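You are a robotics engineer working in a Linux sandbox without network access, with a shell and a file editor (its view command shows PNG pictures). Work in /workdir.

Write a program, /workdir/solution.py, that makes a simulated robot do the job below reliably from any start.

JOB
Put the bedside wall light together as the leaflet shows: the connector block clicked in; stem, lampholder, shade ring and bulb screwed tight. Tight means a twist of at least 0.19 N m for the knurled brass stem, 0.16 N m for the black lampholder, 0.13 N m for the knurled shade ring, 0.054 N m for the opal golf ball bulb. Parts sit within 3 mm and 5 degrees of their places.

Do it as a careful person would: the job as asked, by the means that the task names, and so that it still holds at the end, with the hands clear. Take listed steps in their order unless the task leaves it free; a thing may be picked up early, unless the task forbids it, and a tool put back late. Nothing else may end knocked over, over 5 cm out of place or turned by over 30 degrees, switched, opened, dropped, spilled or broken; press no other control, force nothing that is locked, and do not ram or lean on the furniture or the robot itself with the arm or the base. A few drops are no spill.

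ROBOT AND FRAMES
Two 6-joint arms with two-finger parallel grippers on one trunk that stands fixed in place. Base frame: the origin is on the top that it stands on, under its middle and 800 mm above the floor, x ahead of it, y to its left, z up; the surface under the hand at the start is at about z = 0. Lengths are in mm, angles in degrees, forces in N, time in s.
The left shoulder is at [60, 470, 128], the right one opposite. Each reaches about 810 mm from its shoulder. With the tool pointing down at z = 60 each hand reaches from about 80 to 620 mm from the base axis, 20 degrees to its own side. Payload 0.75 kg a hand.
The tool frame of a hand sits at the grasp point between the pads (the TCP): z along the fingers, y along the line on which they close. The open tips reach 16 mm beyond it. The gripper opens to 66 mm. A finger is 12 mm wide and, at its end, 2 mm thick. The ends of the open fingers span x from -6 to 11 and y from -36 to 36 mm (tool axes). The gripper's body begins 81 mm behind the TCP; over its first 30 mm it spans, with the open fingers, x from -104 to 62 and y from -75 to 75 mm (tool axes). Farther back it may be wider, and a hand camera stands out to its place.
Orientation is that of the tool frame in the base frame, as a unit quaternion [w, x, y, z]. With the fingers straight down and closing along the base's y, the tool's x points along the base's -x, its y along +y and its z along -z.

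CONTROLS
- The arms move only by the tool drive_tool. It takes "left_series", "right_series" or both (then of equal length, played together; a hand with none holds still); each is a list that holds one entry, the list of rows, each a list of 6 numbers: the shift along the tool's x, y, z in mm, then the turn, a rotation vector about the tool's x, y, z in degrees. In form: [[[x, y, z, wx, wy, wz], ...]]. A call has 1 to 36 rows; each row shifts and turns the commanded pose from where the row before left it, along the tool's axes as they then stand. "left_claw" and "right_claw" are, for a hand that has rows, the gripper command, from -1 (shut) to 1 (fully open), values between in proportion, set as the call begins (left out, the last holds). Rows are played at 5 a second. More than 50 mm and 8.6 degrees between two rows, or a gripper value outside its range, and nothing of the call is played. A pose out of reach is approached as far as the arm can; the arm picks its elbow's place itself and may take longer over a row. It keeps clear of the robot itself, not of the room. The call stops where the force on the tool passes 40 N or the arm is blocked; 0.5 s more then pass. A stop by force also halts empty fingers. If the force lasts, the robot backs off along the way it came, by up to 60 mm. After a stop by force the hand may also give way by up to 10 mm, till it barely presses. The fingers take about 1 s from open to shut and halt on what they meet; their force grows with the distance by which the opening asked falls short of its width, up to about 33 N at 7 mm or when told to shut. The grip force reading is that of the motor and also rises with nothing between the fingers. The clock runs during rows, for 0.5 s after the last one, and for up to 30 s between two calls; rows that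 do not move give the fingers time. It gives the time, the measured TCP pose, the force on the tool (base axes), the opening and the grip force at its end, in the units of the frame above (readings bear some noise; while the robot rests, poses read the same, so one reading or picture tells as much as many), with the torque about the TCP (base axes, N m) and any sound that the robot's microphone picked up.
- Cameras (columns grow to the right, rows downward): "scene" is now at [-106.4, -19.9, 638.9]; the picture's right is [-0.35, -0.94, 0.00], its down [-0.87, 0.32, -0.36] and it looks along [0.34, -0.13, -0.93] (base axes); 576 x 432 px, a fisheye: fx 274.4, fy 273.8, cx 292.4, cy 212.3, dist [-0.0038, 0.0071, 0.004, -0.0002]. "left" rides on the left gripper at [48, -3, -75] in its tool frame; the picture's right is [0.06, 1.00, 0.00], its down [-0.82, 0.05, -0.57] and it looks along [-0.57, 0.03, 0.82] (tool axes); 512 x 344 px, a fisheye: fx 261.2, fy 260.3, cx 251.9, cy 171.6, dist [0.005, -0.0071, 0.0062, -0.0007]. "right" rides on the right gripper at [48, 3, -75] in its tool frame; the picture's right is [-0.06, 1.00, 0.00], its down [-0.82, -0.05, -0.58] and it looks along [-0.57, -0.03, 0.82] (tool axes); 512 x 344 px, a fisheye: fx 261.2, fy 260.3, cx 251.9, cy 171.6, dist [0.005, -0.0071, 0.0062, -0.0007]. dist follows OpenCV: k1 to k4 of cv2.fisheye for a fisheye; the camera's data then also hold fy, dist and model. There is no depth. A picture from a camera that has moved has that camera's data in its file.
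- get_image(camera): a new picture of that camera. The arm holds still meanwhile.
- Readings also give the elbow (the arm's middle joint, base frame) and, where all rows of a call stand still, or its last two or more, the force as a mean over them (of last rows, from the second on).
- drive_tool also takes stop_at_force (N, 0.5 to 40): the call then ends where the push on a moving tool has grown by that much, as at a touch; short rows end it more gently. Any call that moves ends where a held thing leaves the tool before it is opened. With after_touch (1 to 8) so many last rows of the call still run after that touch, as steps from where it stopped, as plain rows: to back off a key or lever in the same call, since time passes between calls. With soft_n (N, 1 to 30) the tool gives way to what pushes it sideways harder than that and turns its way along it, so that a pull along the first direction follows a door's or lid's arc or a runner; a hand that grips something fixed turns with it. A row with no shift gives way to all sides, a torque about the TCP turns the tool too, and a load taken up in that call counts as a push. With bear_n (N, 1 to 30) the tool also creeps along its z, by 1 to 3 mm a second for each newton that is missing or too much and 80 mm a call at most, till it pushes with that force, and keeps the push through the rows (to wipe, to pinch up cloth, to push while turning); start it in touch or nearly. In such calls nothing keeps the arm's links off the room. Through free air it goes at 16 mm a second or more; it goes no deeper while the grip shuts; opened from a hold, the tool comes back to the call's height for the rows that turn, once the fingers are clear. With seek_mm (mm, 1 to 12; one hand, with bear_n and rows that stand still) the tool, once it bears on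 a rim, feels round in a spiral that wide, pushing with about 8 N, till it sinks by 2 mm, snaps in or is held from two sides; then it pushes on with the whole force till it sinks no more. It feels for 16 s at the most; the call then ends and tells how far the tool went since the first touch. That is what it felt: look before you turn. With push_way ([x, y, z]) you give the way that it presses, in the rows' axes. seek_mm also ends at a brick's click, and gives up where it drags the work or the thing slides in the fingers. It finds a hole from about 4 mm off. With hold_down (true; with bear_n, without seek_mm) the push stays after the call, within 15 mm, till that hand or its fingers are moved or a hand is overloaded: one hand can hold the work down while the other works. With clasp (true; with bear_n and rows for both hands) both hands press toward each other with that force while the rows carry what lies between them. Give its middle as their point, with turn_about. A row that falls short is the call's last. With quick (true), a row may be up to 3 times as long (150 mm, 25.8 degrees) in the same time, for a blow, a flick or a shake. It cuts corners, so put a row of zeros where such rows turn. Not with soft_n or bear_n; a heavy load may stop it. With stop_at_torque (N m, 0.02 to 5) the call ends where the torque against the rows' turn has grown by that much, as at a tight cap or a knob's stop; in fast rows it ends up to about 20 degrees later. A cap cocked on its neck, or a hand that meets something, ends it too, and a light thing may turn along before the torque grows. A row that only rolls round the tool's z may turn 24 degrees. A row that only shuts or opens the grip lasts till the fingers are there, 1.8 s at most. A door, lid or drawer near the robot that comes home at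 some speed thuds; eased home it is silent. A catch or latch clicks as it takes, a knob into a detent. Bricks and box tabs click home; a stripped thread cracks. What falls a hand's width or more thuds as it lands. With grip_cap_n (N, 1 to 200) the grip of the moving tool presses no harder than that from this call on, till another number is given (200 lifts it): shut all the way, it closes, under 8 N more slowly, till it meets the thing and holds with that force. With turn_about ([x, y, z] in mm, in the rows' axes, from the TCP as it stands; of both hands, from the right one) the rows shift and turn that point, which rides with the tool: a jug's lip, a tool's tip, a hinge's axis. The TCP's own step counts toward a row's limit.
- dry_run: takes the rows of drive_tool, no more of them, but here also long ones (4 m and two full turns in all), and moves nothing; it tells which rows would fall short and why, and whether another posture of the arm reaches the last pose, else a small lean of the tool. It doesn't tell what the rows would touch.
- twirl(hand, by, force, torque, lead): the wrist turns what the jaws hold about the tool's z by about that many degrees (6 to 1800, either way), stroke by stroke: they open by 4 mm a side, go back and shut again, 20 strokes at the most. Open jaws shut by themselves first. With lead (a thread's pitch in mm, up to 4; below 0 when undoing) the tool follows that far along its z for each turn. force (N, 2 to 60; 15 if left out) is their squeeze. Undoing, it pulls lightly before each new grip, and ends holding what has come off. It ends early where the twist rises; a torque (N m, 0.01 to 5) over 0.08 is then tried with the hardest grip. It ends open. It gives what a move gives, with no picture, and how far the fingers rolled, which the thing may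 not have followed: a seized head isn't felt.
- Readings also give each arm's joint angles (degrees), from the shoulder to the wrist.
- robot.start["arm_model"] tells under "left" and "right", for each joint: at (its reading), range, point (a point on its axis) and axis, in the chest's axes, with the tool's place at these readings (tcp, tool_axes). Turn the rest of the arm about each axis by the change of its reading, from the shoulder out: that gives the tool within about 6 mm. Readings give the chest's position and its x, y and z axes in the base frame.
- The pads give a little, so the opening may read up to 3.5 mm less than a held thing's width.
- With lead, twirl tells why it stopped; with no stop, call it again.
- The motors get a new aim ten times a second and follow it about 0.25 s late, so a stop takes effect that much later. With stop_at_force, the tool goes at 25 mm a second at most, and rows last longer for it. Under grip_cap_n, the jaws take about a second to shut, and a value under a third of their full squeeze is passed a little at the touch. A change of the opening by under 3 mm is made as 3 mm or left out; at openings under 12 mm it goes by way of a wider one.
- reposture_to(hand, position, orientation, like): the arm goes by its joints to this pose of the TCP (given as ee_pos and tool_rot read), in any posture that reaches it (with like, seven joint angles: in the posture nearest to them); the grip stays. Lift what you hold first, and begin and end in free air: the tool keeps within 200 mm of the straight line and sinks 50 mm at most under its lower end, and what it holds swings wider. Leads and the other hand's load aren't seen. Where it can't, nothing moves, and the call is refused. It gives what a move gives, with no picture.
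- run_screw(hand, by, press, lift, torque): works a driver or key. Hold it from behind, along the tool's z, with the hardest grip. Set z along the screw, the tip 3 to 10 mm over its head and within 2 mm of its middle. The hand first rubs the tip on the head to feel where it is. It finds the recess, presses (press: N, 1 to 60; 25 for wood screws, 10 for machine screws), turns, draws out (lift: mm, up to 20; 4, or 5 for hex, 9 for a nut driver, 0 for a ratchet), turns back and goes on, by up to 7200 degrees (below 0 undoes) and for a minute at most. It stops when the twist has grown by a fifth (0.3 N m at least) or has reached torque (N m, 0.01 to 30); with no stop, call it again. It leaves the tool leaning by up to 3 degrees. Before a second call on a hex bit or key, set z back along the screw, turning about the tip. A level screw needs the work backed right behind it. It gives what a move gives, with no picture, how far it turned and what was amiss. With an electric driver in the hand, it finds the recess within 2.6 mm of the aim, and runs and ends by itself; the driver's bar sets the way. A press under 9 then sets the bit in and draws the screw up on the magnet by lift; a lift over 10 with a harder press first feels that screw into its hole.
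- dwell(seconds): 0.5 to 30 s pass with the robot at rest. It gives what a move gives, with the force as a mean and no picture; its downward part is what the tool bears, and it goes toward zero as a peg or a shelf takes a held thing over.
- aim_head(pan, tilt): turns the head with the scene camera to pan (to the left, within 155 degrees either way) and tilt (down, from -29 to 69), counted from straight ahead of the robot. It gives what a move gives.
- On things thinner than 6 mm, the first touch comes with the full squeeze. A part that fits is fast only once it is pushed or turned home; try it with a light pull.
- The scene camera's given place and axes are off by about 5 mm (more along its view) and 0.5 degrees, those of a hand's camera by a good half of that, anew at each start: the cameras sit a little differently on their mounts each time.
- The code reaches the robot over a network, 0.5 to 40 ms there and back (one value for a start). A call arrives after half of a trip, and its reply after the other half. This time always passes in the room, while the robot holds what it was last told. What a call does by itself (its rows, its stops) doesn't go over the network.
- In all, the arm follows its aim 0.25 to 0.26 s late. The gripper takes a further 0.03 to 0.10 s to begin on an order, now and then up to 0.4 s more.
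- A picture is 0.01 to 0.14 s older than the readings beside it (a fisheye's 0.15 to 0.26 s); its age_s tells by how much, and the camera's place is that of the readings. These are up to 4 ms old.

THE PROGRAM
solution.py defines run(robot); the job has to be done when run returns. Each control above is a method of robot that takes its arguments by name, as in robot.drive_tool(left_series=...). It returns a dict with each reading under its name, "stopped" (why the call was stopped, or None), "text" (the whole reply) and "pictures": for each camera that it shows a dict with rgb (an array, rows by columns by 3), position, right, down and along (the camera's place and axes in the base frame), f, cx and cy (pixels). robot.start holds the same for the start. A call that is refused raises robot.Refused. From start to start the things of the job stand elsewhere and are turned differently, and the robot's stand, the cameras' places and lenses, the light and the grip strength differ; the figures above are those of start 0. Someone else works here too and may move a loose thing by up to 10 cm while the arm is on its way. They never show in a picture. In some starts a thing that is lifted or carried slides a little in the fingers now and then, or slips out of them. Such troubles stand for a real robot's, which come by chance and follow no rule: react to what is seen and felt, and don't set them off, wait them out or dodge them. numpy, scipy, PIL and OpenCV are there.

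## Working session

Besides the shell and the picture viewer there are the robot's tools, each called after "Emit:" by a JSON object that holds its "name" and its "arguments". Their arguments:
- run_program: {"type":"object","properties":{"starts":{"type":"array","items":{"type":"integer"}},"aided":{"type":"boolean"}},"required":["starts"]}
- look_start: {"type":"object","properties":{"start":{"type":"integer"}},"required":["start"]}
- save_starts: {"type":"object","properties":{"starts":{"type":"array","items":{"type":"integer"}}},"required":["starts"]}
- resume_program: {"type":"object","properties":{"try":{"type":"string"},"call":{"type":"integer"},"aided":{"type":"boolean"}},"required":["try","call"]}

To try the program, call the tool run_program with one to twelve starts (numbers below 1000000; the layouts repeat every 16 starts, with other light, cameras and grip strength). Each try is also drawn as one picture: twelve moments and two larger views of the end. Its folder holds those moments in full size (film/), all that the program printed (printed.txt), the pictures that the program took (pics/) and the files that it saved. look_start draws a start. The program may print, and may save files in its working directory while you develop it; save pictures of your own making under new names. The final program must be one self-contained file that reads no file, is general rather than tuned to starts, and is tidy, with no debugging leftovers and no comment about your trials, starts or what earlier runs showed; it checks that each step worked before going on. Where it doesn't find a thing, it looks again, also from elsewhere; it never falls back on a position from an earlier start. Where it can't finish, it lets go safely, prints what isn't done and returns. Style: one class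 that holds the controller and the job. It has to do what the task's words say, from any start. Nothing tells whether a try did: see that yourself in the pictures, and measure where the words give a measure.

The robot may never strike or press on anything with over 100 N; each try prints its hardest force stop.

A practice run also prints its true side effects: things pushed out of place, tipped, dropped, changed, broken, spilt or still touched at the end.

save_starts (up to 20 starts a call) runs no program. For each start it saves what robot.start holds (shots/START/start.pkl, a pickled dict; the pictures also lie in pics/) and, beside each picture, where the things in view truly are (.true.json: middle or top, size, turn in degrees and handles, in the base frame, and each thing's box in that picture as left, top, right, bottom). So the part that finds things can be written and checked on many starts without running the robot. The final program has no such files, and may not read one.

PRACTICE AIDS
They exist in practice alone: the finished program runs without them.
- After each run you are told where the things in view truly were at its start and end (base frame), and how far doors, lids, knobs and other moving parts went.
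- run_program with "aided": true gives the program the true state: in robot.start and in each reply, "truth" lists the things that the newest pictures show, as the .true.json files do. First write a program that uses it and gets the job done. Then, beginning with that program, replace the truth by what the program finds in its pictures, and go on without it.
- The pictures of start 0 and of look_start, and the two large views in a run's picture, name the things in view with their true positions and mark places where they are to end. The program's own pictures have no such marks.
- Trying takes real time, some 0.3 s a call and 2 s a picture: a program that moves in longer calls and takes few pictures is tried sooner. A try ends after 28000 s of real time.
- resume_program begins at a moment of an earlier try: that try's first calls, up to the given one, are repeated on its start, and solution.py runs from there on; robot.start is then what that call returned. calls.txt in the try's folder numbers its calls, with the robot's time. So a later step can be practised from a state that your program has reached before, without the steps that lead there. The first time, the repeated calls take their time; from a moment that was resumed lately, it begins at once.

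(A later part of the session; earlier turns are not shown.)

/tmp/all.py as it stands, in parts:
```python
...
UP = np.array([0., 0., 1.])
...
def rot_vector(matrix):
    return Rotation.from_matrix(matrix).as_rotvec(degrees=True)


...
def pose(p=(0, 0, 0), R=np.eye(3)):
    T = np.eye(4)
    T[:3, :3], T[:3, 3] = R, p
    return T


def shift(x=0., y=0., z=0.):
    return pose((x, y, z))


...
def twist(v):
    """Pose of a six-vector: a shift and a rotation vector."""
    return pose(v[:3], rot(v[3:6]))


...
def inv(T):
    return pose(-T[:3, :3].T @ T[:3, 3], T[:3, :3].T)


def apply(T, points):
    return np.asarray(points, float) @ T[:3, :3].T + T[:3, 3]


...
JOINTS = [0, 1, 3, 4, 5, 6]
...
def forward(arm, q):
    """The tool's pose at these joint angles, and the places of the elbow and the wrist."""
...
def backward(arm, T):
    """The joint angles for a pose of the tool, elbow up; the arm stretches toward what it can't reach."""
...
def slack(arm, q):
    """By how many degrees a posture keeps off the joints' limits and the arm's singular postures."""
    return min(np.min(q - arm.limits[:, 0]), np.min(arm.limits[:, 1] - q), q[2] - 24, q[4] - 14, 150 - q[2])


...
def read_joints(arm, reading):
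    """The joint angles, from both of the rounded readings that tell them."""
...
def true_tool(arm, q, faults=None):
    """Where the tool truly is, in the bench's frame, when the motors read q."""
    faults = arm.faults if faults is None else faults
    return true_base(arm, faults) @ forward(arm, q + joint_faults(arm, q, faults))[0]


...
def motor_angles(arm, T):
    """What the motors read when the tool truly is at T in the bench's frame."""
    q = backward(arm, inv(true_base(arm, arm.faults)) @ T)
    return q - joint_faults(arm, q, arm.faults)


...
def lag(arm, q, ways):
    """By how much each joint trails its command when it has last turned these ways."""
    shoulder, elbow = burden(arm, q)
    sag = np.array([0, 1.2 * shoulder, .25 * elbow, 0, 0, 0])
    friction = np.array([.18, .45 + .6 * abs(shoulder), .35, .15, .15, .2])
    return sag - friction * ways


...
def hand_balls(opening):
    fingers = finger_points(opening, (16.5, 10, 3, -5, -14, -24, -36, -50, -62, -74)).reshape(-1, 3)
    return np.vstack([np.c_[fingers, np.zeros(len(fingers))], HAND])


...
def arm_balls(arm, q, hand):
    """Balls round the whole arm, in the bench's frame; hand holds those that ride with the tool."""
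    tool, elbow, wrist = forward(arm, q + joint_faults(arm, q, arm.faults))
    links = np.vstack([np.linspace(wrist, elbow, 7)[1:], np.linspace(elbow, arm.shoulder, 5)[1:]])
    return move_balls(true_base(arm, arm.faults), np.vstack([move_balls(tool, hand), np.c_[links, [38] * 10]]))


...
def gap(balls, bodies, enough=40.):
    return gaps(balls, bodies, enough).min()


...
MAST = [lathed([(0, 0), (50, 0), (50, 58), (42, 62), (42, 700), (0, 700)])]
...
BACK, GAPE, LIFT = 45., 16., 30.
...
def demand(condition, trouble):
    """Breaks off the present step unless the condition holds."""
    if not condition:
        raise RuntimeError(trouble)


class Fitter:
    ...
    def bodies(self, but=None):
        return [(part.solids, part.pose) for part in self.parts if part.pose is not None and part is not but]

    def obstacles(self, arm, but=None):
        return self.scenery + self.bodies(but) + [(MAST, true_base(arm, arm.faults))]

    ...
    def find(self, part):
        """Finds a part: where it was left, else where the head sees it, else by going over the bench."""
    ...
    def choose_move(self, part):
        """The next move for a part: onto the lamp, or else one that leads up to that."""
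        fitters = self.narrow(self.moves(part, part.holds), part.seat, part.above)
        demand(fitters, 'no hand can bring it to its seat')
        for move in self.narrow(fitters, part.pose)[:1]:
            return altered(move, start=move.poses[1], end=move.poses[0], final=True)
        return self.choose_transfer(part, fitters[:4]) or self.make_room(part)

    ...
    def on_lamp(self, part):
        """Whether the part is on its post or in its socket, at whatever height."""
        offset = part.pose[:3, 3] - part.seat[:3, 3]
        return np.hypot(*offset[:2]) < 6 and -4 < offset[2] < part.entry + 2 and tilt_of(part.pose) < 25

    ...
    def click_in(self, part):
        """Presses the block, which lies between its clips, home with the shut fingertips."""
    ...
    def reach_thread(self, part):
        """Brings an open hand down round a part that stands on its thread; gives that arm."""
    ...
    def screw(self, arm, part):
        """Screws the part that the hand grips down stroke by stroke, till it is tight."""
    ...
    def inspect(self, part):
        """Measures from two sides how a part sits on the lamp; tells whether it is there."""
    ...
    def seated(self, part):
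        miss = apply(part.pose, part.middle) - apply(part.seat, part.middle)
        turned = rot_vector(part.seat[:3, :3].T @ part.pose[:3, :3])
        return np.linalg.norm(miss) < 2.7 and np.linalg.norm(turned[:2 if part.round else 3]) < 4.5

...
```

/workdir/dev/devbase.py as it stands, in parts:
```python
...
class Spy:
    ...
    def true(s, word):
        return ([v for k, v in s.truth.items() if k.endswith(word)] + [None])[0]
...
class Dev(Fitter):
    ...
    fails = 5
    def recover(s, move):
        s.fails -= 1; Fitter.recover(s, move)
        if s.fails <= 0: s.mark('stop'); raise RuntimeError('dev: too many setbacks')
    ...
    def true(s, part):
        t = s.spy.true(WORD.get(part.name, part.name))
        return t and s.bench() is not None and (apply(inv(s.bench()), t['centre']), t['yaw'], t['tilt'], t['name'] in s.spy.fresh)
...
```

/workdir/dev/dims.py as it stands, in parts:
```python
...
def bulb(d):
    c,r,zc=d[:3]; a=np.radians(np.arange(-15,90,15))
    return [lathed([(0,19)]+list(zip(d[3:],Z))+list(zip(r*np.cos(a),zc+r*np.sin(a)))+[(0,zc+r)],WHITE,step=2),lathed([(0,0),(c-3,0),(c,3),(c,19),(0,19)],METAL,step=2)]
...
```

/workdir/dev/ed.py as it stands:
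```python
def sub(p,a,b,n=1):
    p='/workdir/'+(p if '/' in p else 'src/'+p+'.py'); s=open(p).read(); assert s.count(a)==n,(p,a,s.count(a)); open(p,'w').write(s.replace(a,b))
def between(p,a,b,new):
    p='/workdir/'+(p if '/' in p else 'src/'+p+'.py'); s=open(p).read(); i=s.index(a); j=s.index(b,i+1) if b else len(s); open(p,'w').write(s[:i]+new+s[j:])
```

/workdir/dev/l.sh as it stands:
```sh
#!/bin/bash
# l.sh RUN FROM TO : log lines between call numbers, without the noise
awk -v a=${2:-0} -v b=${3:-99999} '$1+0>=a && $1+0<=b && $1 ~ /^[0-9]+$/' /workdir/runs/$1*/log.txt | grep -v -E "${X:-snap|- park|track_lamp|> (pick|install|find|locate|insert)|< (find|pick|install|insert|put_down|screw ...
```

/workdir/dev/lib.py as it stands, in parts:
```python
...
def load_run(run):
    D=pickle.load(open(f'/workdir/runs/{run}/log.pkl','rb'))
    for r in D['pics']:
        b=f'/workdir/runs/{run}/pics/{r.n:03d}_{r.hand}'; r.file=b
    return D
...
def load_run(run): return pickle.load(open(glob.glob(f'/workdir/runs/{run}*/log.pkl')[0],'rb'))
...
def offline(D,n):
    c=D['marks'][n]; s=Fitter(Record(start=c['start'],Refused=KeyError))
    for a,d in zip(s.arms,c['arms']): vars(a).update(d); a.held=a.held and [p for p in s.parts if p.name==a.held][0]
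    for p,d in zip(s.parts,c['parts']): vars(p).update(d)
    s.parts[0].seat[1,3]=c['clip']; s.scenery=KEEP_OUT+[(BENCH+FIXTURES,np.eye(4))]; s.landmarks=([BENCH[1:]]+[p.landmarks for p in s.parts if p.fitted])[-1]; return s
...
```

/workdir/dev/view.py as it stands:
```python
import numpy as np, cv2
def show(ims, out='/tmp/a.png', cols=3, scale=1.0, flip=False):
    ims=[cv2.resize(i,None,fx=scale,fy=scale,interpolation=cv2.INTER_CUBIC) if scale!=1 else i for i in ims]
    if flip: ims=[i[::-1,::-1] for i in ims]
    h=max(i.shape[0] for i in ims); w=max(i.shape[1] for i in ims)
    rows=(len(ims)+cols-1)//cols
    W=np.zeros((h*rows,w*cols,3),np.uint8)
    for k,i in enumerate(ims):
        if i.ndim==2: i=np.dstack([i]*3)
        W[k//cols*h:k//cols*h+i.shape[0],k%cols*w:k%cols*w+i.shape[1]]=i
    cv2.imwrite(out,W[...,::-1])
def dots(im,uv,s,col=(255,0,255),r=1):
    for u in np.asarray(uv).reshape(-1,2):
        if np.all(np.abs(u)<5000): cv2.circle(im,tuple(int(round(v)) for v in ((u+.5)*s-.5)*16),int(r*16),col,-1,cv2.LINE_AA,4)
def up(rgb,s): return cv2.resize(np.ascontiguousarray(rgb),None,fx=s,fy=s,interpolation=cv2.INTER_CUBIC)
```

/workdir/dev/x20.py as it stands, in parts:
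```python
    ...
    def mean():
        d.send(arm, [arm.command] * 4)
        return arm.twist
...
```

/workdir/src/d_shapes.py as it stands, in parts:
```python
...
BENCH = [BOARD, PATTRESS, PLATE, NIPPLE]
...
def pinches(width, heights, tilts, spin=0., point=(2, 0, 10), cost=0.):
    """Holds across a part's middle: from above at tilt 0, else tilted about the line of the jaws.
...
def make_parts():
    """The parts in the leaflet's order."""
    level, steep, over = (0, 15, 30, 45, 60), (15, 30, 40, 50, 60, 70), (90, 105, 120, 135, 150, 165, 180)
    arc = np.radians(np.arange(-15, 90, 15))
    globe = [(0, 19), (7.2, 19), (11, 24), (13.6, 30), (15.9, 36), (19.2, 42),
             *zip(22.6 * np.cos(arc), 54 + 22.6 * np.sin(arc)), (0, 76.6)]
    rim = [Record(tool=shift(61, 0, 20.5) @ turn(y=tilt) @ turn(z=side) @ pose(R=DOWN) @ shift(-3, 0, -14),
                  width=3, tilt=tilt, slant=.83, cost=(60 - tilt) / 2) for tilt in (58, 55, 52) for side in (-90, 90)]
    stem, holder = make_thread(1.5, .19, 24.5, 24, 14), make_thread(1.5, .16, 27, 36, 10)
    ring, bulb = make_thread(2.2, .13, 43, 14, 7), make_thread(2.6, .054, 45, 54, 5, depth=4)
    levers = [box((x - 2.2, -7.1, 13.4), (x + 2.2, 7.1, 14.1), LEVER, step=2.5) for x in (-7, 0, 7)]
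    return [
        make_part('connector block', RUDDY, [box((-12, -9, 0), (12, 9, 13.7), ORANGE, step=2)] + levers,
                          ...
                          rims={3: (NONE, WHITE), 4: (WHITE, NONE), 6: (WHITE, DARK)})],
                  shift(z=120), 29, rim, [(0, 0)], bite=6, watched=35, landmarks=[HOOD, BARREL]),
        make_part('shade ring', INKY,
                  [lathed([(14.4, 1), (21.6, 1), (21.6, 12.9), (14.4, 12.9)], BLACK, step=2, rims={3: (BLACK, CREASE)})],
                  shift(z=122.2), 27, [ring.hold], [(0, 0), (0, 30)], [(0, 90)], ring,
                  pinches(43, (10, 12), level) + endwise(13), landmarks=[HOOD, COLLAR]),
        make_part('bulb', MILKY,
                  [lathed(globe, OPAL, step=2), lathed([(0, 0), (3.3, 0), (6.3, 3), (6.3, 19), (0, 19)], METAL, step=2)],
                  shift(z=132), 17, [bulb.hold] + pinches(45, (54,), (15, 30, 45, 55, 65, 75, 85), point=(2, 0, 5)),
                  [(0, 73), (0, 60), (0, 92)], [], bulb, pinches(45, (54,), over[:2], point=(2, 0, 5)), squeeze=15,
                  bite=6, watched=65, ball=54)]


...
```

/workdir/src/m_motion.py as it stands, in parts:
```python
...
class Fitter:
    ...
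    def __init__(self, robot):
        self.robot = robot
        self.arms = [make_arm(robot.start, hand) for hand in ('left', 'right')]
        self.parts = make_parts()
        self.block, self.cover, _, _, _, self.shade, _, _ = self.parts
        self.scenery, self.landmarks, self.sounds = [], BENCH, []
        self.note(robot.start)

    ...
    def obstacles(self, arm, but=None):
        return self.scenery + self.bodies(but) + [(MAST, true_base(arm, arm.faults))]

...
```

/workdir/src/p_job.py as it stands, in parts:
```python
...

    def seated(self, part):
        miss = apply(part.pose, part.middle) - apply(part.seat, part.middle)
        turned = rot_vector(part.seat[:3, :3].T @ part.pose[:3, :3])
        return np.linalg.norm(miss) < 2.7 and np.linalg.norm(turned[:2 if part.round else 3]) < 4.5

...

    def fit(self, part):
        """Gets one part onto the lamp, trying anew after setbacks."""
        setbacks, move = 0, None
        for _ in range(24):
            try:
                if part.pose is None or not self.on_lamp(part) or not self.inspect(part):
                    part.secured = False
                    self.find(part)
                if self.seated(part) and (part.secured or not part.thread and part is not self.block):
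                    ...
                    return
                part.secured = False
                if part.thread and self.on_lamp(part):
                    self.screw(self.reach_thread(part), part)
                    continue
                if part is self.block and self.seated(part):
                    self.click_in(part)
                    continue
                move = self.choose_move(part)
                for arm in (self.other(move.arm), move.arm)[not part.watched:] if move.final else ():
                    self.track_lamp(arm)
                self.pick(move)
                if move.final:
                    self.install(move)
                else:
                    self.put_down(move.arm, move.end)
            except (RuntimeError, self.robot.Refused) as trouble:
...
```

View /tmp/a.png

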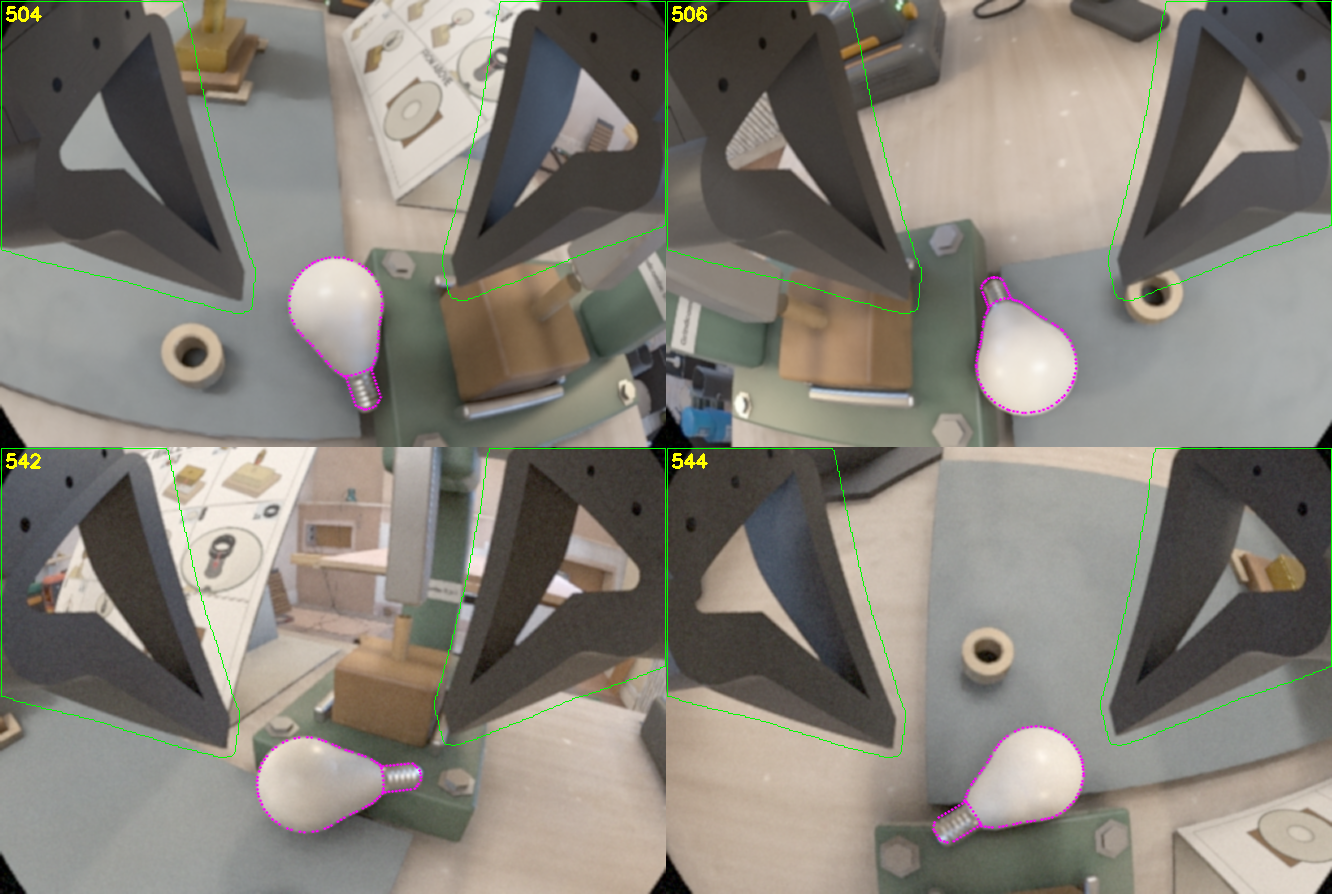

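```bash
cd /workdir && cat > /tmp/v.py <<'E'
exec(open('/workdir/dev/lib.py').read())
import collections
for run in ('028_start28','028_start35'):
    D=load_run(run); s=offline(D,max(D['marks'])); part=s.parts[-1]; arm=s.arms[1]
    print(run,'ball',apply(part.pose,54*UP),'axis',part.pose[:3,2])
    for hold in part.holds+part.spare:
        why=collections.Counter(); best=[]
        for gape in (16,8):
          for k,spin in enumerate(part.spins):
            tool=part.pose@spin@hold.tool
            if not(tool[2,2]<.1 and abs(tool[2,1])<.6): continue
            steps = (tool, tool @ shift(z=-BACK), shift(z=LIFT) @ tool, tool @ shift(z=-BACK / 2))
            qs=[motor_angles(arm,t) for t in steps]
            if any(slack(arm,q)<1 or abs(q[3])>100 or abs(q[5])>165 for q in qs): why['reach']+=1; continue
            op=45+gape; hand=hand_balls(op); tips = np.r_[np.linalg.norm(hand[:, :3], axis=1) < op / 2 + 18, np.zeros(10, bool)]
            balls = np.array([arm_balls(arm, q, hand) for q in qs]); bodies=s.obstacles(arm,part)
            best.append((round(gap(np.vstack(balls[:, tips]), bodies, 8),1),round(gap(np.vstack(balls[:, ~tips]), bodies, 20),1),gape,round(tool[2,1],2)))
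        print(' tilt',hold.tilt,dict(why),[tuple(float(v) for v in b) for b in sorted(best,key=lambda b:-min(b[0],b[1]))[:2]])
E
python3 /tmp/v.py; python3 - <<'E'
import json,glob
for f in sorted(glob.glob('/workdir/shots/*/pics/*scene.true.json'))[:16]:
    t=json.load(open(f)); t=t['things'] if isinstance(t,dict) else t
    P=[x for x in t if x['name'].endswith('pattress')][0]
    print(f.split('/')[3],[(x['name'][-10:],[round(a-b) for a,b in zip(x['centre'][:2],P['centre'])]+[x['centre'][2]],x['size'],x['yaw'],x.get('tilt')) for x in t if ('press' in x['name'] and 'patt' not in x['name']) or x['name'].endswith('bulb')])
E
```

```text
028_start28 ball [ 125.76 -297.29   35.23] axis [-0.33  0.89  0.32]
 tilt 0 {'reach': 2} [(-1.6, -6.7, 16.0, 0.25), (-2.6, -6.7, 8.0, 0.25)]
 tilt 85 {'reach': 2} [(-1.8, -8.3, 16.0, -0.25), (-2.8, -8.3, 8.0, -0.25)]
 tilt 75 {'reach': 2} [(-0.9, -2.8, 16.0, -0.25), (-1.9, -2.8, 8.0, -0.25)]
 tilt 65 {} [(-0.7, 2.4, 16.0, -0.25), (-0.7, 19.9, 8.0, -0.47)]
 tilt 55 {} [(-1.0, 7.0, 16.0, -0.25), (-1.0, 17.1, 8.0, -0.47)]
 tilt 45 {} [(-0.9, 13.3, 16.0, -0.25), (-0.9, 13.9, 8.0, -0.47)]
 tilt 30 {} [(-0.1, 17.7, 16.0, -0.25), (-0.3, 8.6, 8.0, -0.47)]
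 tilt 15 {'reach': 2} [(-0.9, -4.5, 16.0, -0.47), (1.0, -4.5, 8.0, -0.47)]
 tilt 15 {'reach': 2} [(-1.2, 11.7, 16.0, 0.25), (-2.2, 12.5, 8.0, 0.25)]
 tilt 30 {'reach': 2} [(-2.2, 17.6, 16.0, 0.25), (-3.2, 18.4, 8.0, 0.25)]
 tilt 45 {'reach': 2} [(-2.3, 11.3, 16.0, 0.25), (-3.3, 11.3, 8.0, 0.25)]
 tilt 55 {} [(-1.7, 17.5, 8.0, 0.47), (-1.9, 6.2, 16.0, 0.25)]
 tilt 65 {} [(-0.9, 20.0, 8.0, 0.47), (-1.1, 1.4, 16.0, 0.25)]
 tilt 75 {'reach': 2} [(-0.7, -3.9, 16.0, 0.25), (-1.6, -3.9, 8.0, 0.25)]
 tilt 85 {'reach': 2} [(-1.0, -9.6, 16.0, 0.25), (-1.9, -9.6, 8.0, 0.25)]
 tilt 105 {} [(-2.2, 4.1, 8.0, -0.47), (-4.1, 4.1, 16.0, -0.47)]
 tilt 90 {} [(-2.1, 15.0, 8.0, -0.47), (-4.0, 13.5, 16.0, -0.47)]
 tilt 90 {} [(-1.0, 13.7, 8.0, 0.47), (-2.9, 13.7, 16.0, 0.47)]
 tilt 105 {} [(-0.5, 2.5, 8.0, 0.47), (-2.4, 2.5, 16.0, 0.47)]
028_start35 ball [ 128.23 -307.5    34.36] axis [-0.51  0.86 -0.06]
 tilt 0 {'reach': 4} [(-12.3, -33.8, 16.0, -0.26), (-8.9, -33.8, 8.0, -0.26)]
 tilt 85 {'reach': 2} [(-1.3, 5.3, 16.0, -0.26), (-2.3, 5.3, 8.0, -0.26)]
 tilt 75 {} [(-1.4, 13.9, 16.0, -0.26), (-2.4, 13.5, 8.0, -0.5)]
 tilt 65 {} [(-1.2, 18.4, 16.0, -0.26), (-2.2, 10.1, 8.0, -0.5)]
 tilt 55 {} [(-0.7, 17.5, 16.0, -0.26), (-1.7, 6.6, 8.0, -0.5)]
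 tilt 45 {} [(0.2, 8.3, 16.0, -0.26), (-0.8, 8.3, 8.0, -0.26)]
 tilt 30 {} [(-12.1, -29.2, 16.0, 0.5), (-4.6, -29.2, 16.0, -0.5)]
 tilt 15 {} [(-10.4, -50.7, 16.0, 0.5), (-5.9, -50.7, 16.0, -0.5)]
 tilt 15 {'reach': 4} [(-11.5, -15.9, 16.0, -0.5), (-8.7, -15.9, 8.0, -0.5)]
 tilt 30 {'reach': 2} [(-0.8, 6.9, 16.0, 0.26), (-1.9, 6.9, 8.0, 0.26)]
 tilt 45 {'reach': 2} [(-2.2, 13.2, 16.0, 0.26), (-3.3, 14.2, 8.0, 0.26)]
 tilt 55 {'reach': 2} [(-2.7, 17.1, 16.0, 0.26), (-3.7, 18.1, 8.0, 0.26)]
 tilt 65 {'reach': 2} [(-2.8, 18.3, 16.0, 0.26), (-3.8, 20.0, 8.0, 0.26)]
 tilt 75 {} [(-2.5, 12.2, 16.0, 0.26), (-3.4, 14.0, 8.0, 0.5)]
 tilt 85 {'reach': 2} [(-1.7, 3.4, 16.0, 0.26), (-2.2, 3.4, 8.0, 0.26)]
 tilt 105 {} [(-2.9, 10.4, 8.0, -0.5), (-4.9, 10.4, 16.0, -0.5)]
 tilt 90 {'reach': 2} [(-1.0, 0.9, 16.0, -0.26), (-2.1, 0.9, 8.0, -0.26)]
 tilt 90 {'reach': 2} [(-1.2, -1.2, 16.0, 0.26), (-2.0, -1.2, 8.0, 0.26)]
 tilt 105 {} [(-2.3, 7.9, 8.0, 0.5), (-4.3, 7.9, 16.0, 0.5)]Traceback (most recent call last):
  File "<stdin>", line 5, in <module>
KeyError: 'size'
```

```bash
cd /workdir && for d in runs/026_* runs/027_* runs/028_*; do s=${d##*start}; echo "L$((s%16)) $s $(grep -m1 '< locate True bulb' $d/log.txt | sed -E 's/ +/ /g' | cut -d: -f2 | cut -c1-80) | $(grep 'choose_move move(bulb' $d/log.txt | sed -E 's/.*move\(bulb (.{30}).*/\1/' | tr '\n' ';')"; done | sort -V; python3 - <<'E'
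import json,glob
for f in sorted(glob.glob('/workdir/shots/*/pics/*scene.true.json'),key=lambda f:int(f.split('/')[3]))[:16]:
    t=json.load(open(f)); t=t['things'] if isinstance(t,dict) else t
    P=[x for x in t if x['name'].endswith('pattress')][0]
    print(f.split('/')[3],[(x['name'][-10:],[round(a-b) for a,b in zip(x['centre'][:2],P['centre'])]+[x['centre'][2]],x.get('yaw'),x.get('tilt')) for x in t if 'centre' in x and (('press' in x['name'] and 'patt' not in x['name']) or x['name'].endswith('bulb'))])
E
```

```text
L1 1  mine [ 8.8 -319.3 30.5] t72.0 ERR [ 2.8 -0.3 0.5] t72 y-152  | 
L2 2  mine [ 103.3 -330.2 29.8] t72.0 ERR [ 2.3 -0.2 -0.2] t72 y53  | 
L3 3  | 
L3 19  | 
L3 35  mine [ 136.4 -320.7 35.5] t93.7 ERR [ 1.4 -0.7 0.5] t93 y125 cpu 4 | 
L4 4  mine [ 127.2 -323.3 36.0] t94.4 ERR [-11.3 -5.7 -0.0] t95 y-164  | 
L5 5  mine [ 135.7 -486.3 18.3] t72.4 ERR [-7.8 -1.7 0.3] t72 y140  | 
L6 6  mine [ 125.8 -365.5 28.1] t62.9 ERR [-4.2 1.5 -6.9] t92 y165  | 
L6 22  | 
L6 38  mine [ 130.9 -364.2 35.6] t91.7 ERR [-5.4 -2.6 0.6] t92 y145 cpu 3 | right tilt 55 w 45 final True ;
L7 7  mine [ 26.8 -306.9 29.9] t72.8 ERR [-5.2 0.1 -0.1] t72 y55  | 
L8 8  | 
L8 24  | 
L9 9  | 
L9 25  mine [ 14.6 -338.4 36.1] t91.0 ERR [-0.4 0.6 1.1] t90 y-170 cpu 3 | right tilt 75 w 45 final True ;
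L10 10  | 
L10 26  mine [ 107.0 -344.8 31.2] t72.4 ERR [-3.0 -0.7 1.2] t72 y-81 cpu 3 | right tilt 85 w 45 final True ;
L11 11  | 
L11 27  mine [ 10.3 -353.7 30.5] t72.6 ERR [-6.8 -0.9 0.5] t72 y-91 cpu 3 | right tilt 65 w 45 final True ;
L12 12  | 
L12 28  mine [ 130.9 -311.7 30.1] t71.3 ERR [-1.1 0.3 1.1] t71 y-70 cpu 4 | 
L13 13  mine [ 23.0 -504.2 18.0] t73.1 ERR [-8.8 -1.7 -0.0] t72 y149  | 
L14 14  | 
L14 30  mine [ 98.1 -357.2 27.9] t61.7 ERR [0.1 0.8 0.9] t62 y-152 cpu 3 | right tilt 15 w 45 final True ;
0 [(' ball bulb', [110, -313, 30.0], 170.0, 75), (' press ram', [215, -320, 190.0], None, None), ('ress lever', [265, -368, 308.0], None, None)]
1 [(' ball bulb', [7, -318, 30.0], -152.0, 72), (' press ram', [215, -320, 190.0], None, None), ('ress lever', [265, -368, 308.0], None, None)]
2 [(' ball bulb', [101, -331, 30.0], 53.0, 72), (' press ram', [215, -320, 190.0], None, None)]
3 [(' ball bulb', [135, -320, 35.0], 123.0, 93), (' press ram', [215, -320, 190.0], None, None), ('ress lever', [265, -368, 308.0], None, None)]
4 [(' ball bulb', [133, -321, 36.0], -165.0, 95)]
5 [(' ball bulb', [134, -485, 18.0], 140.0, 72)]
6 [(' ball bulb', [130, -365, 35.0], 145.0, 92), (' press ram', [215, -320, 190.0], None, None), ('ress lever', [265, -368, 308.0], None, None)]
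7 [(' ball bulb', [32, -306, 30.0], 56.0, 72)]
8 [(' ball bulb', [0, -359, 27.0], -150.0, 60), (' press ram', [215, -320, 190.0], None, None)]
9 [(' ball bulb', [15, -338, 35.0], -171.0, 90), (' press ram', [215, -320, 190.0], None, None), ('ress lever', [265, -368, 308.0], None, None)]
10 [(' ball bulb', [104, -346, 30.0], -81.0, 72), (' press ram', [215, -320, 190.0], None, None)]
11 [(' ball bulb', [11, -351, 30.0], -91.0, 72)]
12 [(' ball bulb', [131, -312, 29.0], -73.0, 71), (' press ram', [215, -320, 190.0], None, None)]
13 [(' ball bulb', [23, -503, 18.0], 149.0, 72)]
14 [(' ball bulb', [97, -357, 27.0], -152.0, 62), (' press ram', [215, -320, 190.0], None, None), ('ress lever', [265, -368, 308.0], None, None)]
```

```bash
cd /workdir && python3 - <<'E'
exec(open('dev/ed.py').read())
sub('d_shapes',"""shift(z=132), 17, [bulb.hold] + pinches(45, (54,), (15, 30, 45, 55, 65, 75, 85), point=(2, 0, 5)),
                  [(0, 73), (0, 60), (0, 92)], [], bulb, pinches(45, (54,), over[:2], point=(2, 0, 5)), squeeze=15,
                  bite=6, watched=65, ball=54)]""","""shift(z=132), 17, [bulb.hold] + pinches(45, (54,), any_tilt, point=(2, 0, 5))
                  + pinches(45, (54,), any_tilt, point=(3, 0, 10), cost=4), [(0, 73), (0, 60), (0, 92)], [], bulb,
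                  pinches(45, (54,), over[:2], point=(3, 0, 10)), squeeze=15, bite=6, watched=65, ball=54)]""")
sub('d_shapes',"""    arc = np.radians(np.arange(-15, 90, 15))
""","""    any_tilt, arc = (15, 30, 45, 55, 65, 75, 85), np.radians(np.arange(-15, 90, 15))
""")
E
sed -i 's/^    D=load_run(run); s=offline(D,max(D\[.marks.\])); part=s.parts\[-1\]; arm=s.arms\[1\]$//' /tmp/v.py; cat > /tmp/v.py <<'E'
exec(open('/workdir/dev/lib.py').read())
for run in ('028_start28','028_start35','028_start38','028_start25','028_start26','028_start27','028_start30','026_start4','026_start5','026_start6','026_start13'):
    D=load_run(run); ms=[m for m in sorted(D['marks']) if D['marks'][m]['tag'].endswith('bulb')]
    s=offline(D,ms[0]); part=s.parts[-1]
    r=[r for r in D['pics'] if r.n>ms[0] and r.hand!='scene'][2]; part.pose=r.poses['bulb']
    t=time.time()
    try:
        m=s.choose_move(part); T=m.start@m.hold.tool
        print(run,m.arm.hand,m.hold.tilt,'cost %.1f'%m.cost,m.final,'ball in tool',apply(inv(m.hold.tool),54*UP),'y.z %.2f z.z %.2f'%(T[2,1],T[2,2]),'%.0fs'%(time.time()-t))
    except RuntimeError as e: print(run,e)
E
python3 /tmp/v.py
```

```text
Traceback (most recent call last):
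  File "/tmp/v.py", line 8, in <module>
    m=s.choose_move(part); T=m.start@m.hold.tool
  File "/tmp/all.py", line 1534, in choose_move
    for move in self.narrow(fitters, part.pose)[:1]:
                ~~~~~~~~~~~^^^^^^^^^^^^^^^^^^^^
  File "/tmp/all.py", line 1479, in narrow
    cost, spun = self.best_spin(move, T, rise)
                 ~~~~~~~~~~~~~~^^^^^^^^^^^^^^^
  File "/tmp/all.py", line 1449, in best_spin
    tool, path = T @ spin @ move.hold.tool, []
                 ~~^~~~~~
ValueError: matmul: Input operand 0 does not have enough dimensions (has 0, gufunc core with signature (n?,k),(k,m?)->(n?,m?) requires 1)
```

```bash
cd /workdir && sed -i "s/r=\[r for r in D\['pics'\] if r.n>ms\[0\] and r.hand!='scene'\]\[2\]/r=[r for r in D['pics'] if r.n>ms[0] and r.hand!='scene' and r.poses['bulb'] is not None][2]/" /tmp/v.py && python3 /tmp/v.py
```

```text
028_start28 right 30 cost 11.2 True ball in tool [ 3.  0. 10.] y.z -0.25 z.z -0.71 1s
028_start35 right 45 cost 14.7 True ball in tool [ 3.  0. 10.] y.z 0.26 z.z -0.64 1s
028_start38 right 45 cost 14.1 True ball in tool [ 3.  0. 10.] y.z -0.26 z.z -0.66 1s
028_start25 right 75 cost 8.5 True ball in tool [2. 0. 5.] y.z 0.00 z.z -0.96 1s
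028_start26 right 85 cost 12.7 True ball in tool [2. 0. 5.] y.z 0.25 z.z -0.94 1s
028_start27 right 65 cost 6.9 True ball in tool [2. 0. 5.] y.z 0.00 z.z -0.99 1s
028_start30 right 15 cost 4.5 True ball in tool [2. 0. 5.] y.z 0.00 z.z -0.69 1s
026_start4 right 65 cost 8.1 True ball in tool [2. 0. 5.] y.z 0.00 z.z -0.87 1s
026_start5 right 45 cost 5.7 True ball in tool [2. 0. 5.] y.z -0.00 z.z -0.89 1s
026_start6 right 15 cost 6.6 True ball in tool [2. 0. 5.] y.z 0.00 z.z -0.67 1s
026_start13 right 30 cost 9.1 True ball in tool [2. 0. 5.] y.z 0.25 z.z -0.71 1s
```

```bash
cd /workdir && python3 - <<'E'
exec(open('dev/ed.py').read())
sub('m_motion',"self.scenery, self.landmarks, self.sounds = [], BENCH, []","self.scenery, self.phantoms, self.landmarks, self.sounds = [], [], BENCH, []")
sub('m_motion',"return self.scenery + self.bodies(but) + [(MAST","return self.scenery + self.phantoms + self.bodies(but) + [(MAST")
between('p_job','    def seated','    def recover','''    def seated(self, part, leeway):
        miss = apply(part.pose, part.middle) - apply(part.seat, part.middle)
        turned = rot_vector(part.seat[:3, :3].T @ part.pose[:3, :3])
        return np.linalg.norm(miss) < leeway and np.linalg.norm(turned[:2 if part.round else 3]) < 4.5

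''')
between('p_job','    def fit(self, part):','                move = self.choose_move','''    def whereabouts(self, part, handled):
        """Measures where a part is; the arms keep clear of its seat while one that was handled is missing."""
        if part.pose is None or not self.on_lamp(part) or not self.inspect(part):
            part.secured = False
            self.phantoms = [(part.solids, shift(z=z) @ part.seat) for z in (0, part.entry) if handled]
            self.find(part)
        self.phantoms = []

    def fit(self, part):
        """Gets one part onto the lamp, trying anew after setbacks."""
        setbacks, retightened, move = 0, 0, None
        for _ in range(24):
            try:
                self.whereabouts(part, move is not None)
                loose = not part.secured and (part.thread or part is self.block)
                if self.seated(part, 2.7 + min(retightened, 2)) and not loose:
                    part.fitted, part.pose, self.landmarks = True, part.seat, part.landmarks
                    return
                retightened, part.secured = retightened + part.secured, False
                if part.thread and self.on_lamp(part):
                    demand(retightened < 4, 'it is tight, but not on its seat')
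                    self.screw(self.reach_thread(part), part)
                    continue
                if part is self.block and self.seated(part, 2.7):
                    self.click_in(part)
                    continue
''')
E
grep -H -B3 -A1 "left the tool" runs/02[0-68]_*/log.txt | grep -E "left the tool|XX" | sed -E 's/ +/ /g; s/runs.//; s/.log.txt//' | cut -c1-200; grep -h -B8 "left the tool" runs/02[0-68]_*/log.txt | grep -E "> (pick|install)" | sed -E 's/ +/ /g' | cut -c1-80
```

```text
021_start5: 239 404 !! stopped in row 7 (left hand): the held thing left the tool; the commanded pose is now the measured one | None
021_start5- 239 406 XX pick it slipped out of the fingers
022_start0: 659 1221 !! stopped in row 7 (right hand): the held thing left the tool; the commanded pose is now the measured one | None
022_start0- 659 1224 XX carry it slipped out of the fingers [r [104.3 -78.6 204.7] t65 r157 o0.0 F[-0.7 1.0 -0.1] tw0.06]
025_start0: 594 1219 !! stopped in row 3 (right hand): the held thing left the tool; the commanded pose is now the measured one | None
028_start24: 310 630 !! stopped in row 7 (left hand): the held thing left the tool; the commanded pose is now the measured one | thud
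028_start24- 310 632 XX carry it slipped out of the fingers [l [-99.7 -72.8 199.0] t0 r-4 o0.0 F[ 0.4 -1.6 1.8] tw0.02]
028_start26: 456 972 !! stopped in row 18 (right hand): the held thing left the tool; the commanded pose is now the measured one | None
028_start26- 456 979 XX stroke the fingers slid off it [r [ -0.7 1.7 153.9] t1 r-49 o27.4 F[2.3 4.2 4.7] tw0.03]
028_start26: 557 1182 !! stopped in row 3 (right hand): the held thing left the tool; the commanded pose is now the measured one | None
 231 391 > pick stem move(left tilt 60 w 24 final False <[-104.7 -103.5 23.1] t9
 658 1221 > install shade move(right tilt 58 w 3 final True <[101.4 -5.7 15.2] t
 309 630 > install move(lampholder left tilt 0 w 27 final True <[-103.1 -75.4 14
```

```bash
cd /workdir && W=190 dev/l.sh 028_start26 440 470; echo; W=190 dev/l.sh 028_start26 545 566
```

```text
 443 948 - shut [r [0.0 -0.2 150.3] t0 r-165 o41.0 F[-0.2 0.4 -0.4] tw0.02] 
 443 948 - regrip [r [0.0 -0.2 150.3] t0 r-165 o41.0 F[-0.2 0.4 -0.4] tw0.02] shade ring: mine [0.0 0.0 132.1] t0.0 ERR [0.0 0.0 0.1] t0 y156 
 445 958 - stroke False [r [-1.5 -1.1 149.0] t0 r80 o41.4 F[0.8 0.8 -0.6] tw0.04] 
 449 964 fit shade ring <[0.0 0.0 124.1] t0.0 h0> -> <[-0.7 -0.6 123.8] t0.6 h-0> 0.62 of 102
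 454 972 - shut [r [1.8 1.7 153.4] t1 r-165 o41.0 F[1.2 -0.3 -0.2] tw-0.03] 
 454 972 - regrip [r [1.8 1.7 153.4] t1 r-165 o41.0 F[1.2 -0.3 -0.2] tw-0.03] shade ring: mine [0.0 0.0 130.4] t0.0 ERR [0.0 0.0 0.4] t0 y-88 
 456 972 !! stopped in row 18 (right hand): the held thing left the tool; the commanded pose is now the measured one | None
 456 979 XX stroke the fingers slid off it [r [-0.7 1.7 153.9] t1 r-49 o27.4 F[2.3 4.2 4.7] tw0.03]
 456 979 > recover move(shade ring right tilt 0 w 43 final True <[-113.5 -147.1 11.9] t0.0 h90> -> <[0.0 0.0 122.2] t0.0 h60>)
 460 986 < recover 
 460 986 == MARK inspect shade ring
 460 986 > inspect shade ring
 468 1001 fit shade ring <[0.0 0.0 122.2] t0.0 h0> -> <[0.1 0.2 122.7] t0.9 h-0> 0.76 of 172
 468 1001 fit shade ring <[0.0 0.0 131.2] t0.0 h0> -> <[0.9 -0.3 129.1] t3.9 h-0> 0.34 of 199
 468 1001 fit shade ring <[0.0 0.0 140.2] t0.0 h0> -> <[0.1 -2.6 139.9] t7.0 h-0> 0.19 of 227
 468 1001 fit shade ring <[0.0 0.0 149.2] t0.0 h0> -> <[0.9 -1.0 148.2] t4.4 h0> 0.07 of 260
 468 1001 < inspect True shade ring: mine [-0.0 0.2 129.1] t0.9 ERR [-0.0 0.2 0.1] t0 y169 
 468 1001 > reach_thread shade ring

 546 1155 == MARK inspect bulb
 546 1155 > inspect bulb
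 550 1163 fit bulb <[0.0 0.0 132.0] t0.0 h0> -> <[-1.9 -4.4 134.4] t5.5 h-0> 0.23 of 175
 550 1163 fit bulb <[0.0 0.0 137.7] t0.0 h0> -> <[-0.3 -0.5 140.2] t0.2 h-0> 0.69 of 192
 550 1163 fit bulb <[0.0 0.0 143.3] t0.0 h0> -> <[-0.3 -0.5 140.3] t0.2 h-0> 0.69 of 193
 550 1163 fit bulb <[0.0 0.0 149.0] t0.0 h0> -> <[-0.3 -0.7 147.7] t0.4 h-0> 0.18 of 220
 550 1163 < inspect True bulb: mine [-0.2 -0.4 178.6] t0.2 ERR [-0.2 -0.4 0.6] t0 y69 
 550 1163 > reach_thread bulb
 555 1180 - shut [r [0.6 -0.0 201.6] t0 r-165 o44.3 F[4.3 13.4 4.9] tw0.00] 
 556 1182 < reach_thread right 
 556 1182 > screw right bulb
 557 1182 !! stopped in row 3 (right hand): the held thing left the tool; the commanded pose is now the measured one | None
 558 1192 - stroke False [r [-0.5 -0.9 190.4] t0 r164 o41.4 F[1.6 3.2 -0.2] tw0.01] 
 562 1199 fit bulb <[0.0 0.0 138.0] t0.0 h0> -> <[0.0 -0.0 137.6] t0.2 h0> 0.81 of 67
```

```bash
cd /workdir && cat > /tmp/v.py <<'E'
exec(open('/workdir/dev/lib.py').read())
D=load_run('028_start26'); s=offline(D,460); arm=s.arms[1]
# rebuild commands: chain rows from the start
def commands(D,s):
    st=D['marks'][min(D['marks'])]['start']; cur={a.hand:forward(a,np.array(st[a.hand+'_joint angles'])[JOINTS])[0] for a in s.arms}; out=[]
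    for name,k,r in D['calls']:
        row={}
        for a in s.arms:
            ser=k.get(a.hand+'_series')
            if ser and 'refused' not in r:
                for x in ser[0]: cur[a.hand]=cur[a.hand]@twist(np.array(x))
                q=read_joints(a,r)
                if r.get('stopped'): cur[a.hand]=forward(a,q)[0]
                row=dict(arm=a,q=q,c=backward(a,cur[a.hand]),rows=len(ser[0]),stopped=r.get('stopped'))
        out.append(row)
    return out
if __name__=='__main__':
  C=commands(D,s)
  for n in range(440,457):
    c=C[n-1]
    if c: print(n,c['rows'],true_tool(arm,c['q'])[:3,3],'q',c['q'][:5],'q-c',(c['q']-c['c'])[:5],'model',lag(arm,c['q'],1)[1:3],lag(arm,c['q'],-1)[1:3])
E
python3 /tmp/v.py
```

```text
440 4 [ -0.79  -0.25 149.39] q [65.59 29.87 61.69  1.81 89.31] q-c [-0.2   0.8   0.77 -0.06 -0.23] model [ 0.13 -0.1 ] [2.2 0.6]
441 2 [  0.86   1.07 152.19] q [65.51 29.84 61.21  1.73 89.28] q-c [ 0.13  0.8   0.28 -0.18  0.15] model [ 0.13 -0.1 ] [2.2 0.6]
442 2 [ -0.1    0.28 150.81] q [65.5  29.8  61.53  1.9  89.25] q-c [ 0.07  0.67 -0.44 -0.26  0.21] model [ 0.13 -0.1 ] [2.2 0.6]
443 12 [  0.03  -0.23 150.34] q [65.42 29.81 61.61  2.03 89.29] q-c [-0.02  0.67 -0.36 -0.14  0.25] model [ 0.13 -0.1 ] [2.2 0.6]
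444 1 [ -0.07  -0.25 150.24] q [65.43 29.71 61.81  2.01 89.09] q-c [-0.01  0.28 -0.45 -0.16  0.25] model [ 0.13 -0.1 ] [2.2 0.6]
445 36 [ -1.46  -1.09 148.99] q [65.44 29.38 62.6   2.28 88.61] q-c [-0.01 -0.05  0.34  0.11 -0.23] model [ 0.13 -0.1 ] [2.19 0.6 ]
446 2 [ -1.48  -0.99 149.01] q [65.49 29.38 62.59  2.17 88.59] q-c [ 0.04 -0.04  0.3  -0.1  -0.13] model [ 0.13 -0.1 ] [2.19 0.6 ]
447 4 [ -0.8   -1.24 149.12] q [65.48 29.4  62.53  1.98 88.64] q-c [ 0.04 -0.02  0.24 -0.29 -0.08] model [ 0.13 -0.1 ] [2.19 0.6 ]
448 14 [ -1.11  -1.28 149.66] q [65.48 29.35 62.52  2.06 88.69] q-c [ 0.04 -0.08  0.23 -0.22 -0.03] model [ 0.13 -0.1 ] [2.19 0.6 ]
450 2 [ -0.43  -1.31 147.71] q [65.48 29.6  62.47  1.88 88.7 ] q-c [-0.17 -1.53  0.79  0.06 -0.26] model [ 0.13 -0.1 ] [2.2 0.6]
451 2 [ -0.66  -0.88 144.88] q [65.59 29.96 62.4   1.71 88.73] q-c [-0.15 -1.34  1.05 -0.07 -0.34] model [ 0.13 -0.1 ] [2.2 0.6]
452 2 [  0.17  -1.12 146.85] q [65.42 29.96 62.03  1.9  89.08] q-c [ 0.08  0.79  0.97 -0.24 -0.06] model [ 0.13 -0.1 ] [2.2 0.6]
453 2 [  0.23   1.61 150.17] q [65.65 29.59 62.02  1.6  88.33] q-c [-0.11  0.49  1.   -0.18 -0.35] model [ 0.13 -0.1 ] [2.2 0.6]
454 12 [  1.75   1.74 153.42] q [65.54 29.51 61.53  1.47 88.63] q-c [-0.22  0.41  0.51 -0.31 -0.05] model [ 0.13 -0.1 ] [2.19 0.6 ]
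455 1 [  1.92   2.03 152.79] q [65.52 29.5  61.66  1.51 88.39] q-c [-0.17  0.18  0.16 -0.27 -0.17] model [ 0.13 -0.1 ] [2.19 0.6 ]
456 36 [ -0.67   1.67 153.91] q [65.7  29.23 61.91  1.7  88.49] q-c [ 0.  0. -0.  0.  0.] model [ 0.13 -0.1 ] [2.19 0.6 ]
```

```bash
cd /workdir && cat > /tmp/v.py <<'E'
exec(open('/workdir/dev/lib.py').read())
import os,collections
A=collections.defaultdict(list)
for run in sorted(glob.glob('/workdir/runs/028_*')):
    D=load_run(os.path.basename(run)); C=D['calls']
    for i in range(1,len(C)-2):
        n,k,r=C[i]
        h=[h for h in ('left','right') if k.get(h+'_series')]
        if n!='drive_tool' or r.get('stopped') or 'refused' in r: continue
        h=h[0]; rows=np.array(k[h+'_series'][0])
        if np.abs(rows).max()==0 or 'stop_at_torque' in k: continue
        n2,k2,r2=C[i+1]
        if n2=='drive_tool' and not r2.get('stopped') and 'refused' not in r2:
            if k2.get(h+'_series') and np.abs(k2[h+'_series']).max()>0: continue
            kind='other arm' if not k2.get(h+'_series') else 'shut' if k2.get(h+'_claw')==-1 else 'spread'
        else: continue
        d=np.array(r2[h+'_ee_pos'])-r[h+'_ee_pos']; A[(kind,len(rows)<=3)].append(np.r_[d,np.linalg.norm(d)])
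for k in sorted(A):
    a=np.array(A[k]); print(k,len(a),'mean',a.mean(0),'sd',a.std(0),'pct',np.percentile(a[:,3],[50,75,90,97,100]))
E
python3 /tmp/v.py; grep -h -- "- regrip" runs/028_*/log.txt | sed -E 's/.*regrip \[. \[ *([-0-9.]+) +([-0-9.]+) +([-0-9.]+)\].*\] (.*): mine \[ *[-0-9.]+ +[-0-9.]+ +([-0-9.]+)\].*/\4;\1;\2;\3;\5/' | python3 -c "
import sys,numpy as np,collections
np.set_printoptions(precision=1,suppress=True)
A=collections.defaultdict(list)
for l in sys.stdin:
    p=l.strip().split(';')
    if len(p)==5: A[p[0]].append([np.hypot(float(p[1]),float(p[2])),float(p[3])-float(p[4])])
for k,a in A.items():
    a=np.array(a); print(k,len(a),'xy',np.percentile(a[:,0],[50,90,100]),'z',np.percentile(a[:,1]-np.median(a[:,1]),[0,5,25,75,95,100]))
"
```

```text
('other arm', False) 86 mean [-0.01 -0.02 -0.2   0.88] sd [0.24 0.66 0.57 0.29] pct [0.84 1.09 1.22 1.5  1.66]
('shut', False) 112 mean [-0.2   0.01 -0.2   0.92] sd [0.63 0.45 0.88 0.79] pct [0.68 1.29 1.87 2.76 4.44]
('shut', True) 147 mean [-0.13 -0.11  0.15  1.18] sd [0.67 0.69 1.02 0.78] pct [1.03 1.6  2.32 2.99 4.95]
('spread', False) 114 mean [ 0.07 -0.    0.46  0.95] sd [0.35 0.49 1.21 1.08] pct [0.67 1.22 2.25 3.19 7.39]
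('spread', True) 239 mean [-0.02  0.07 -0.24  0.65] sd [0.4  0.47 0.65 0.66] pct [0.45 0.81 1.57 2.19 4.06]
```

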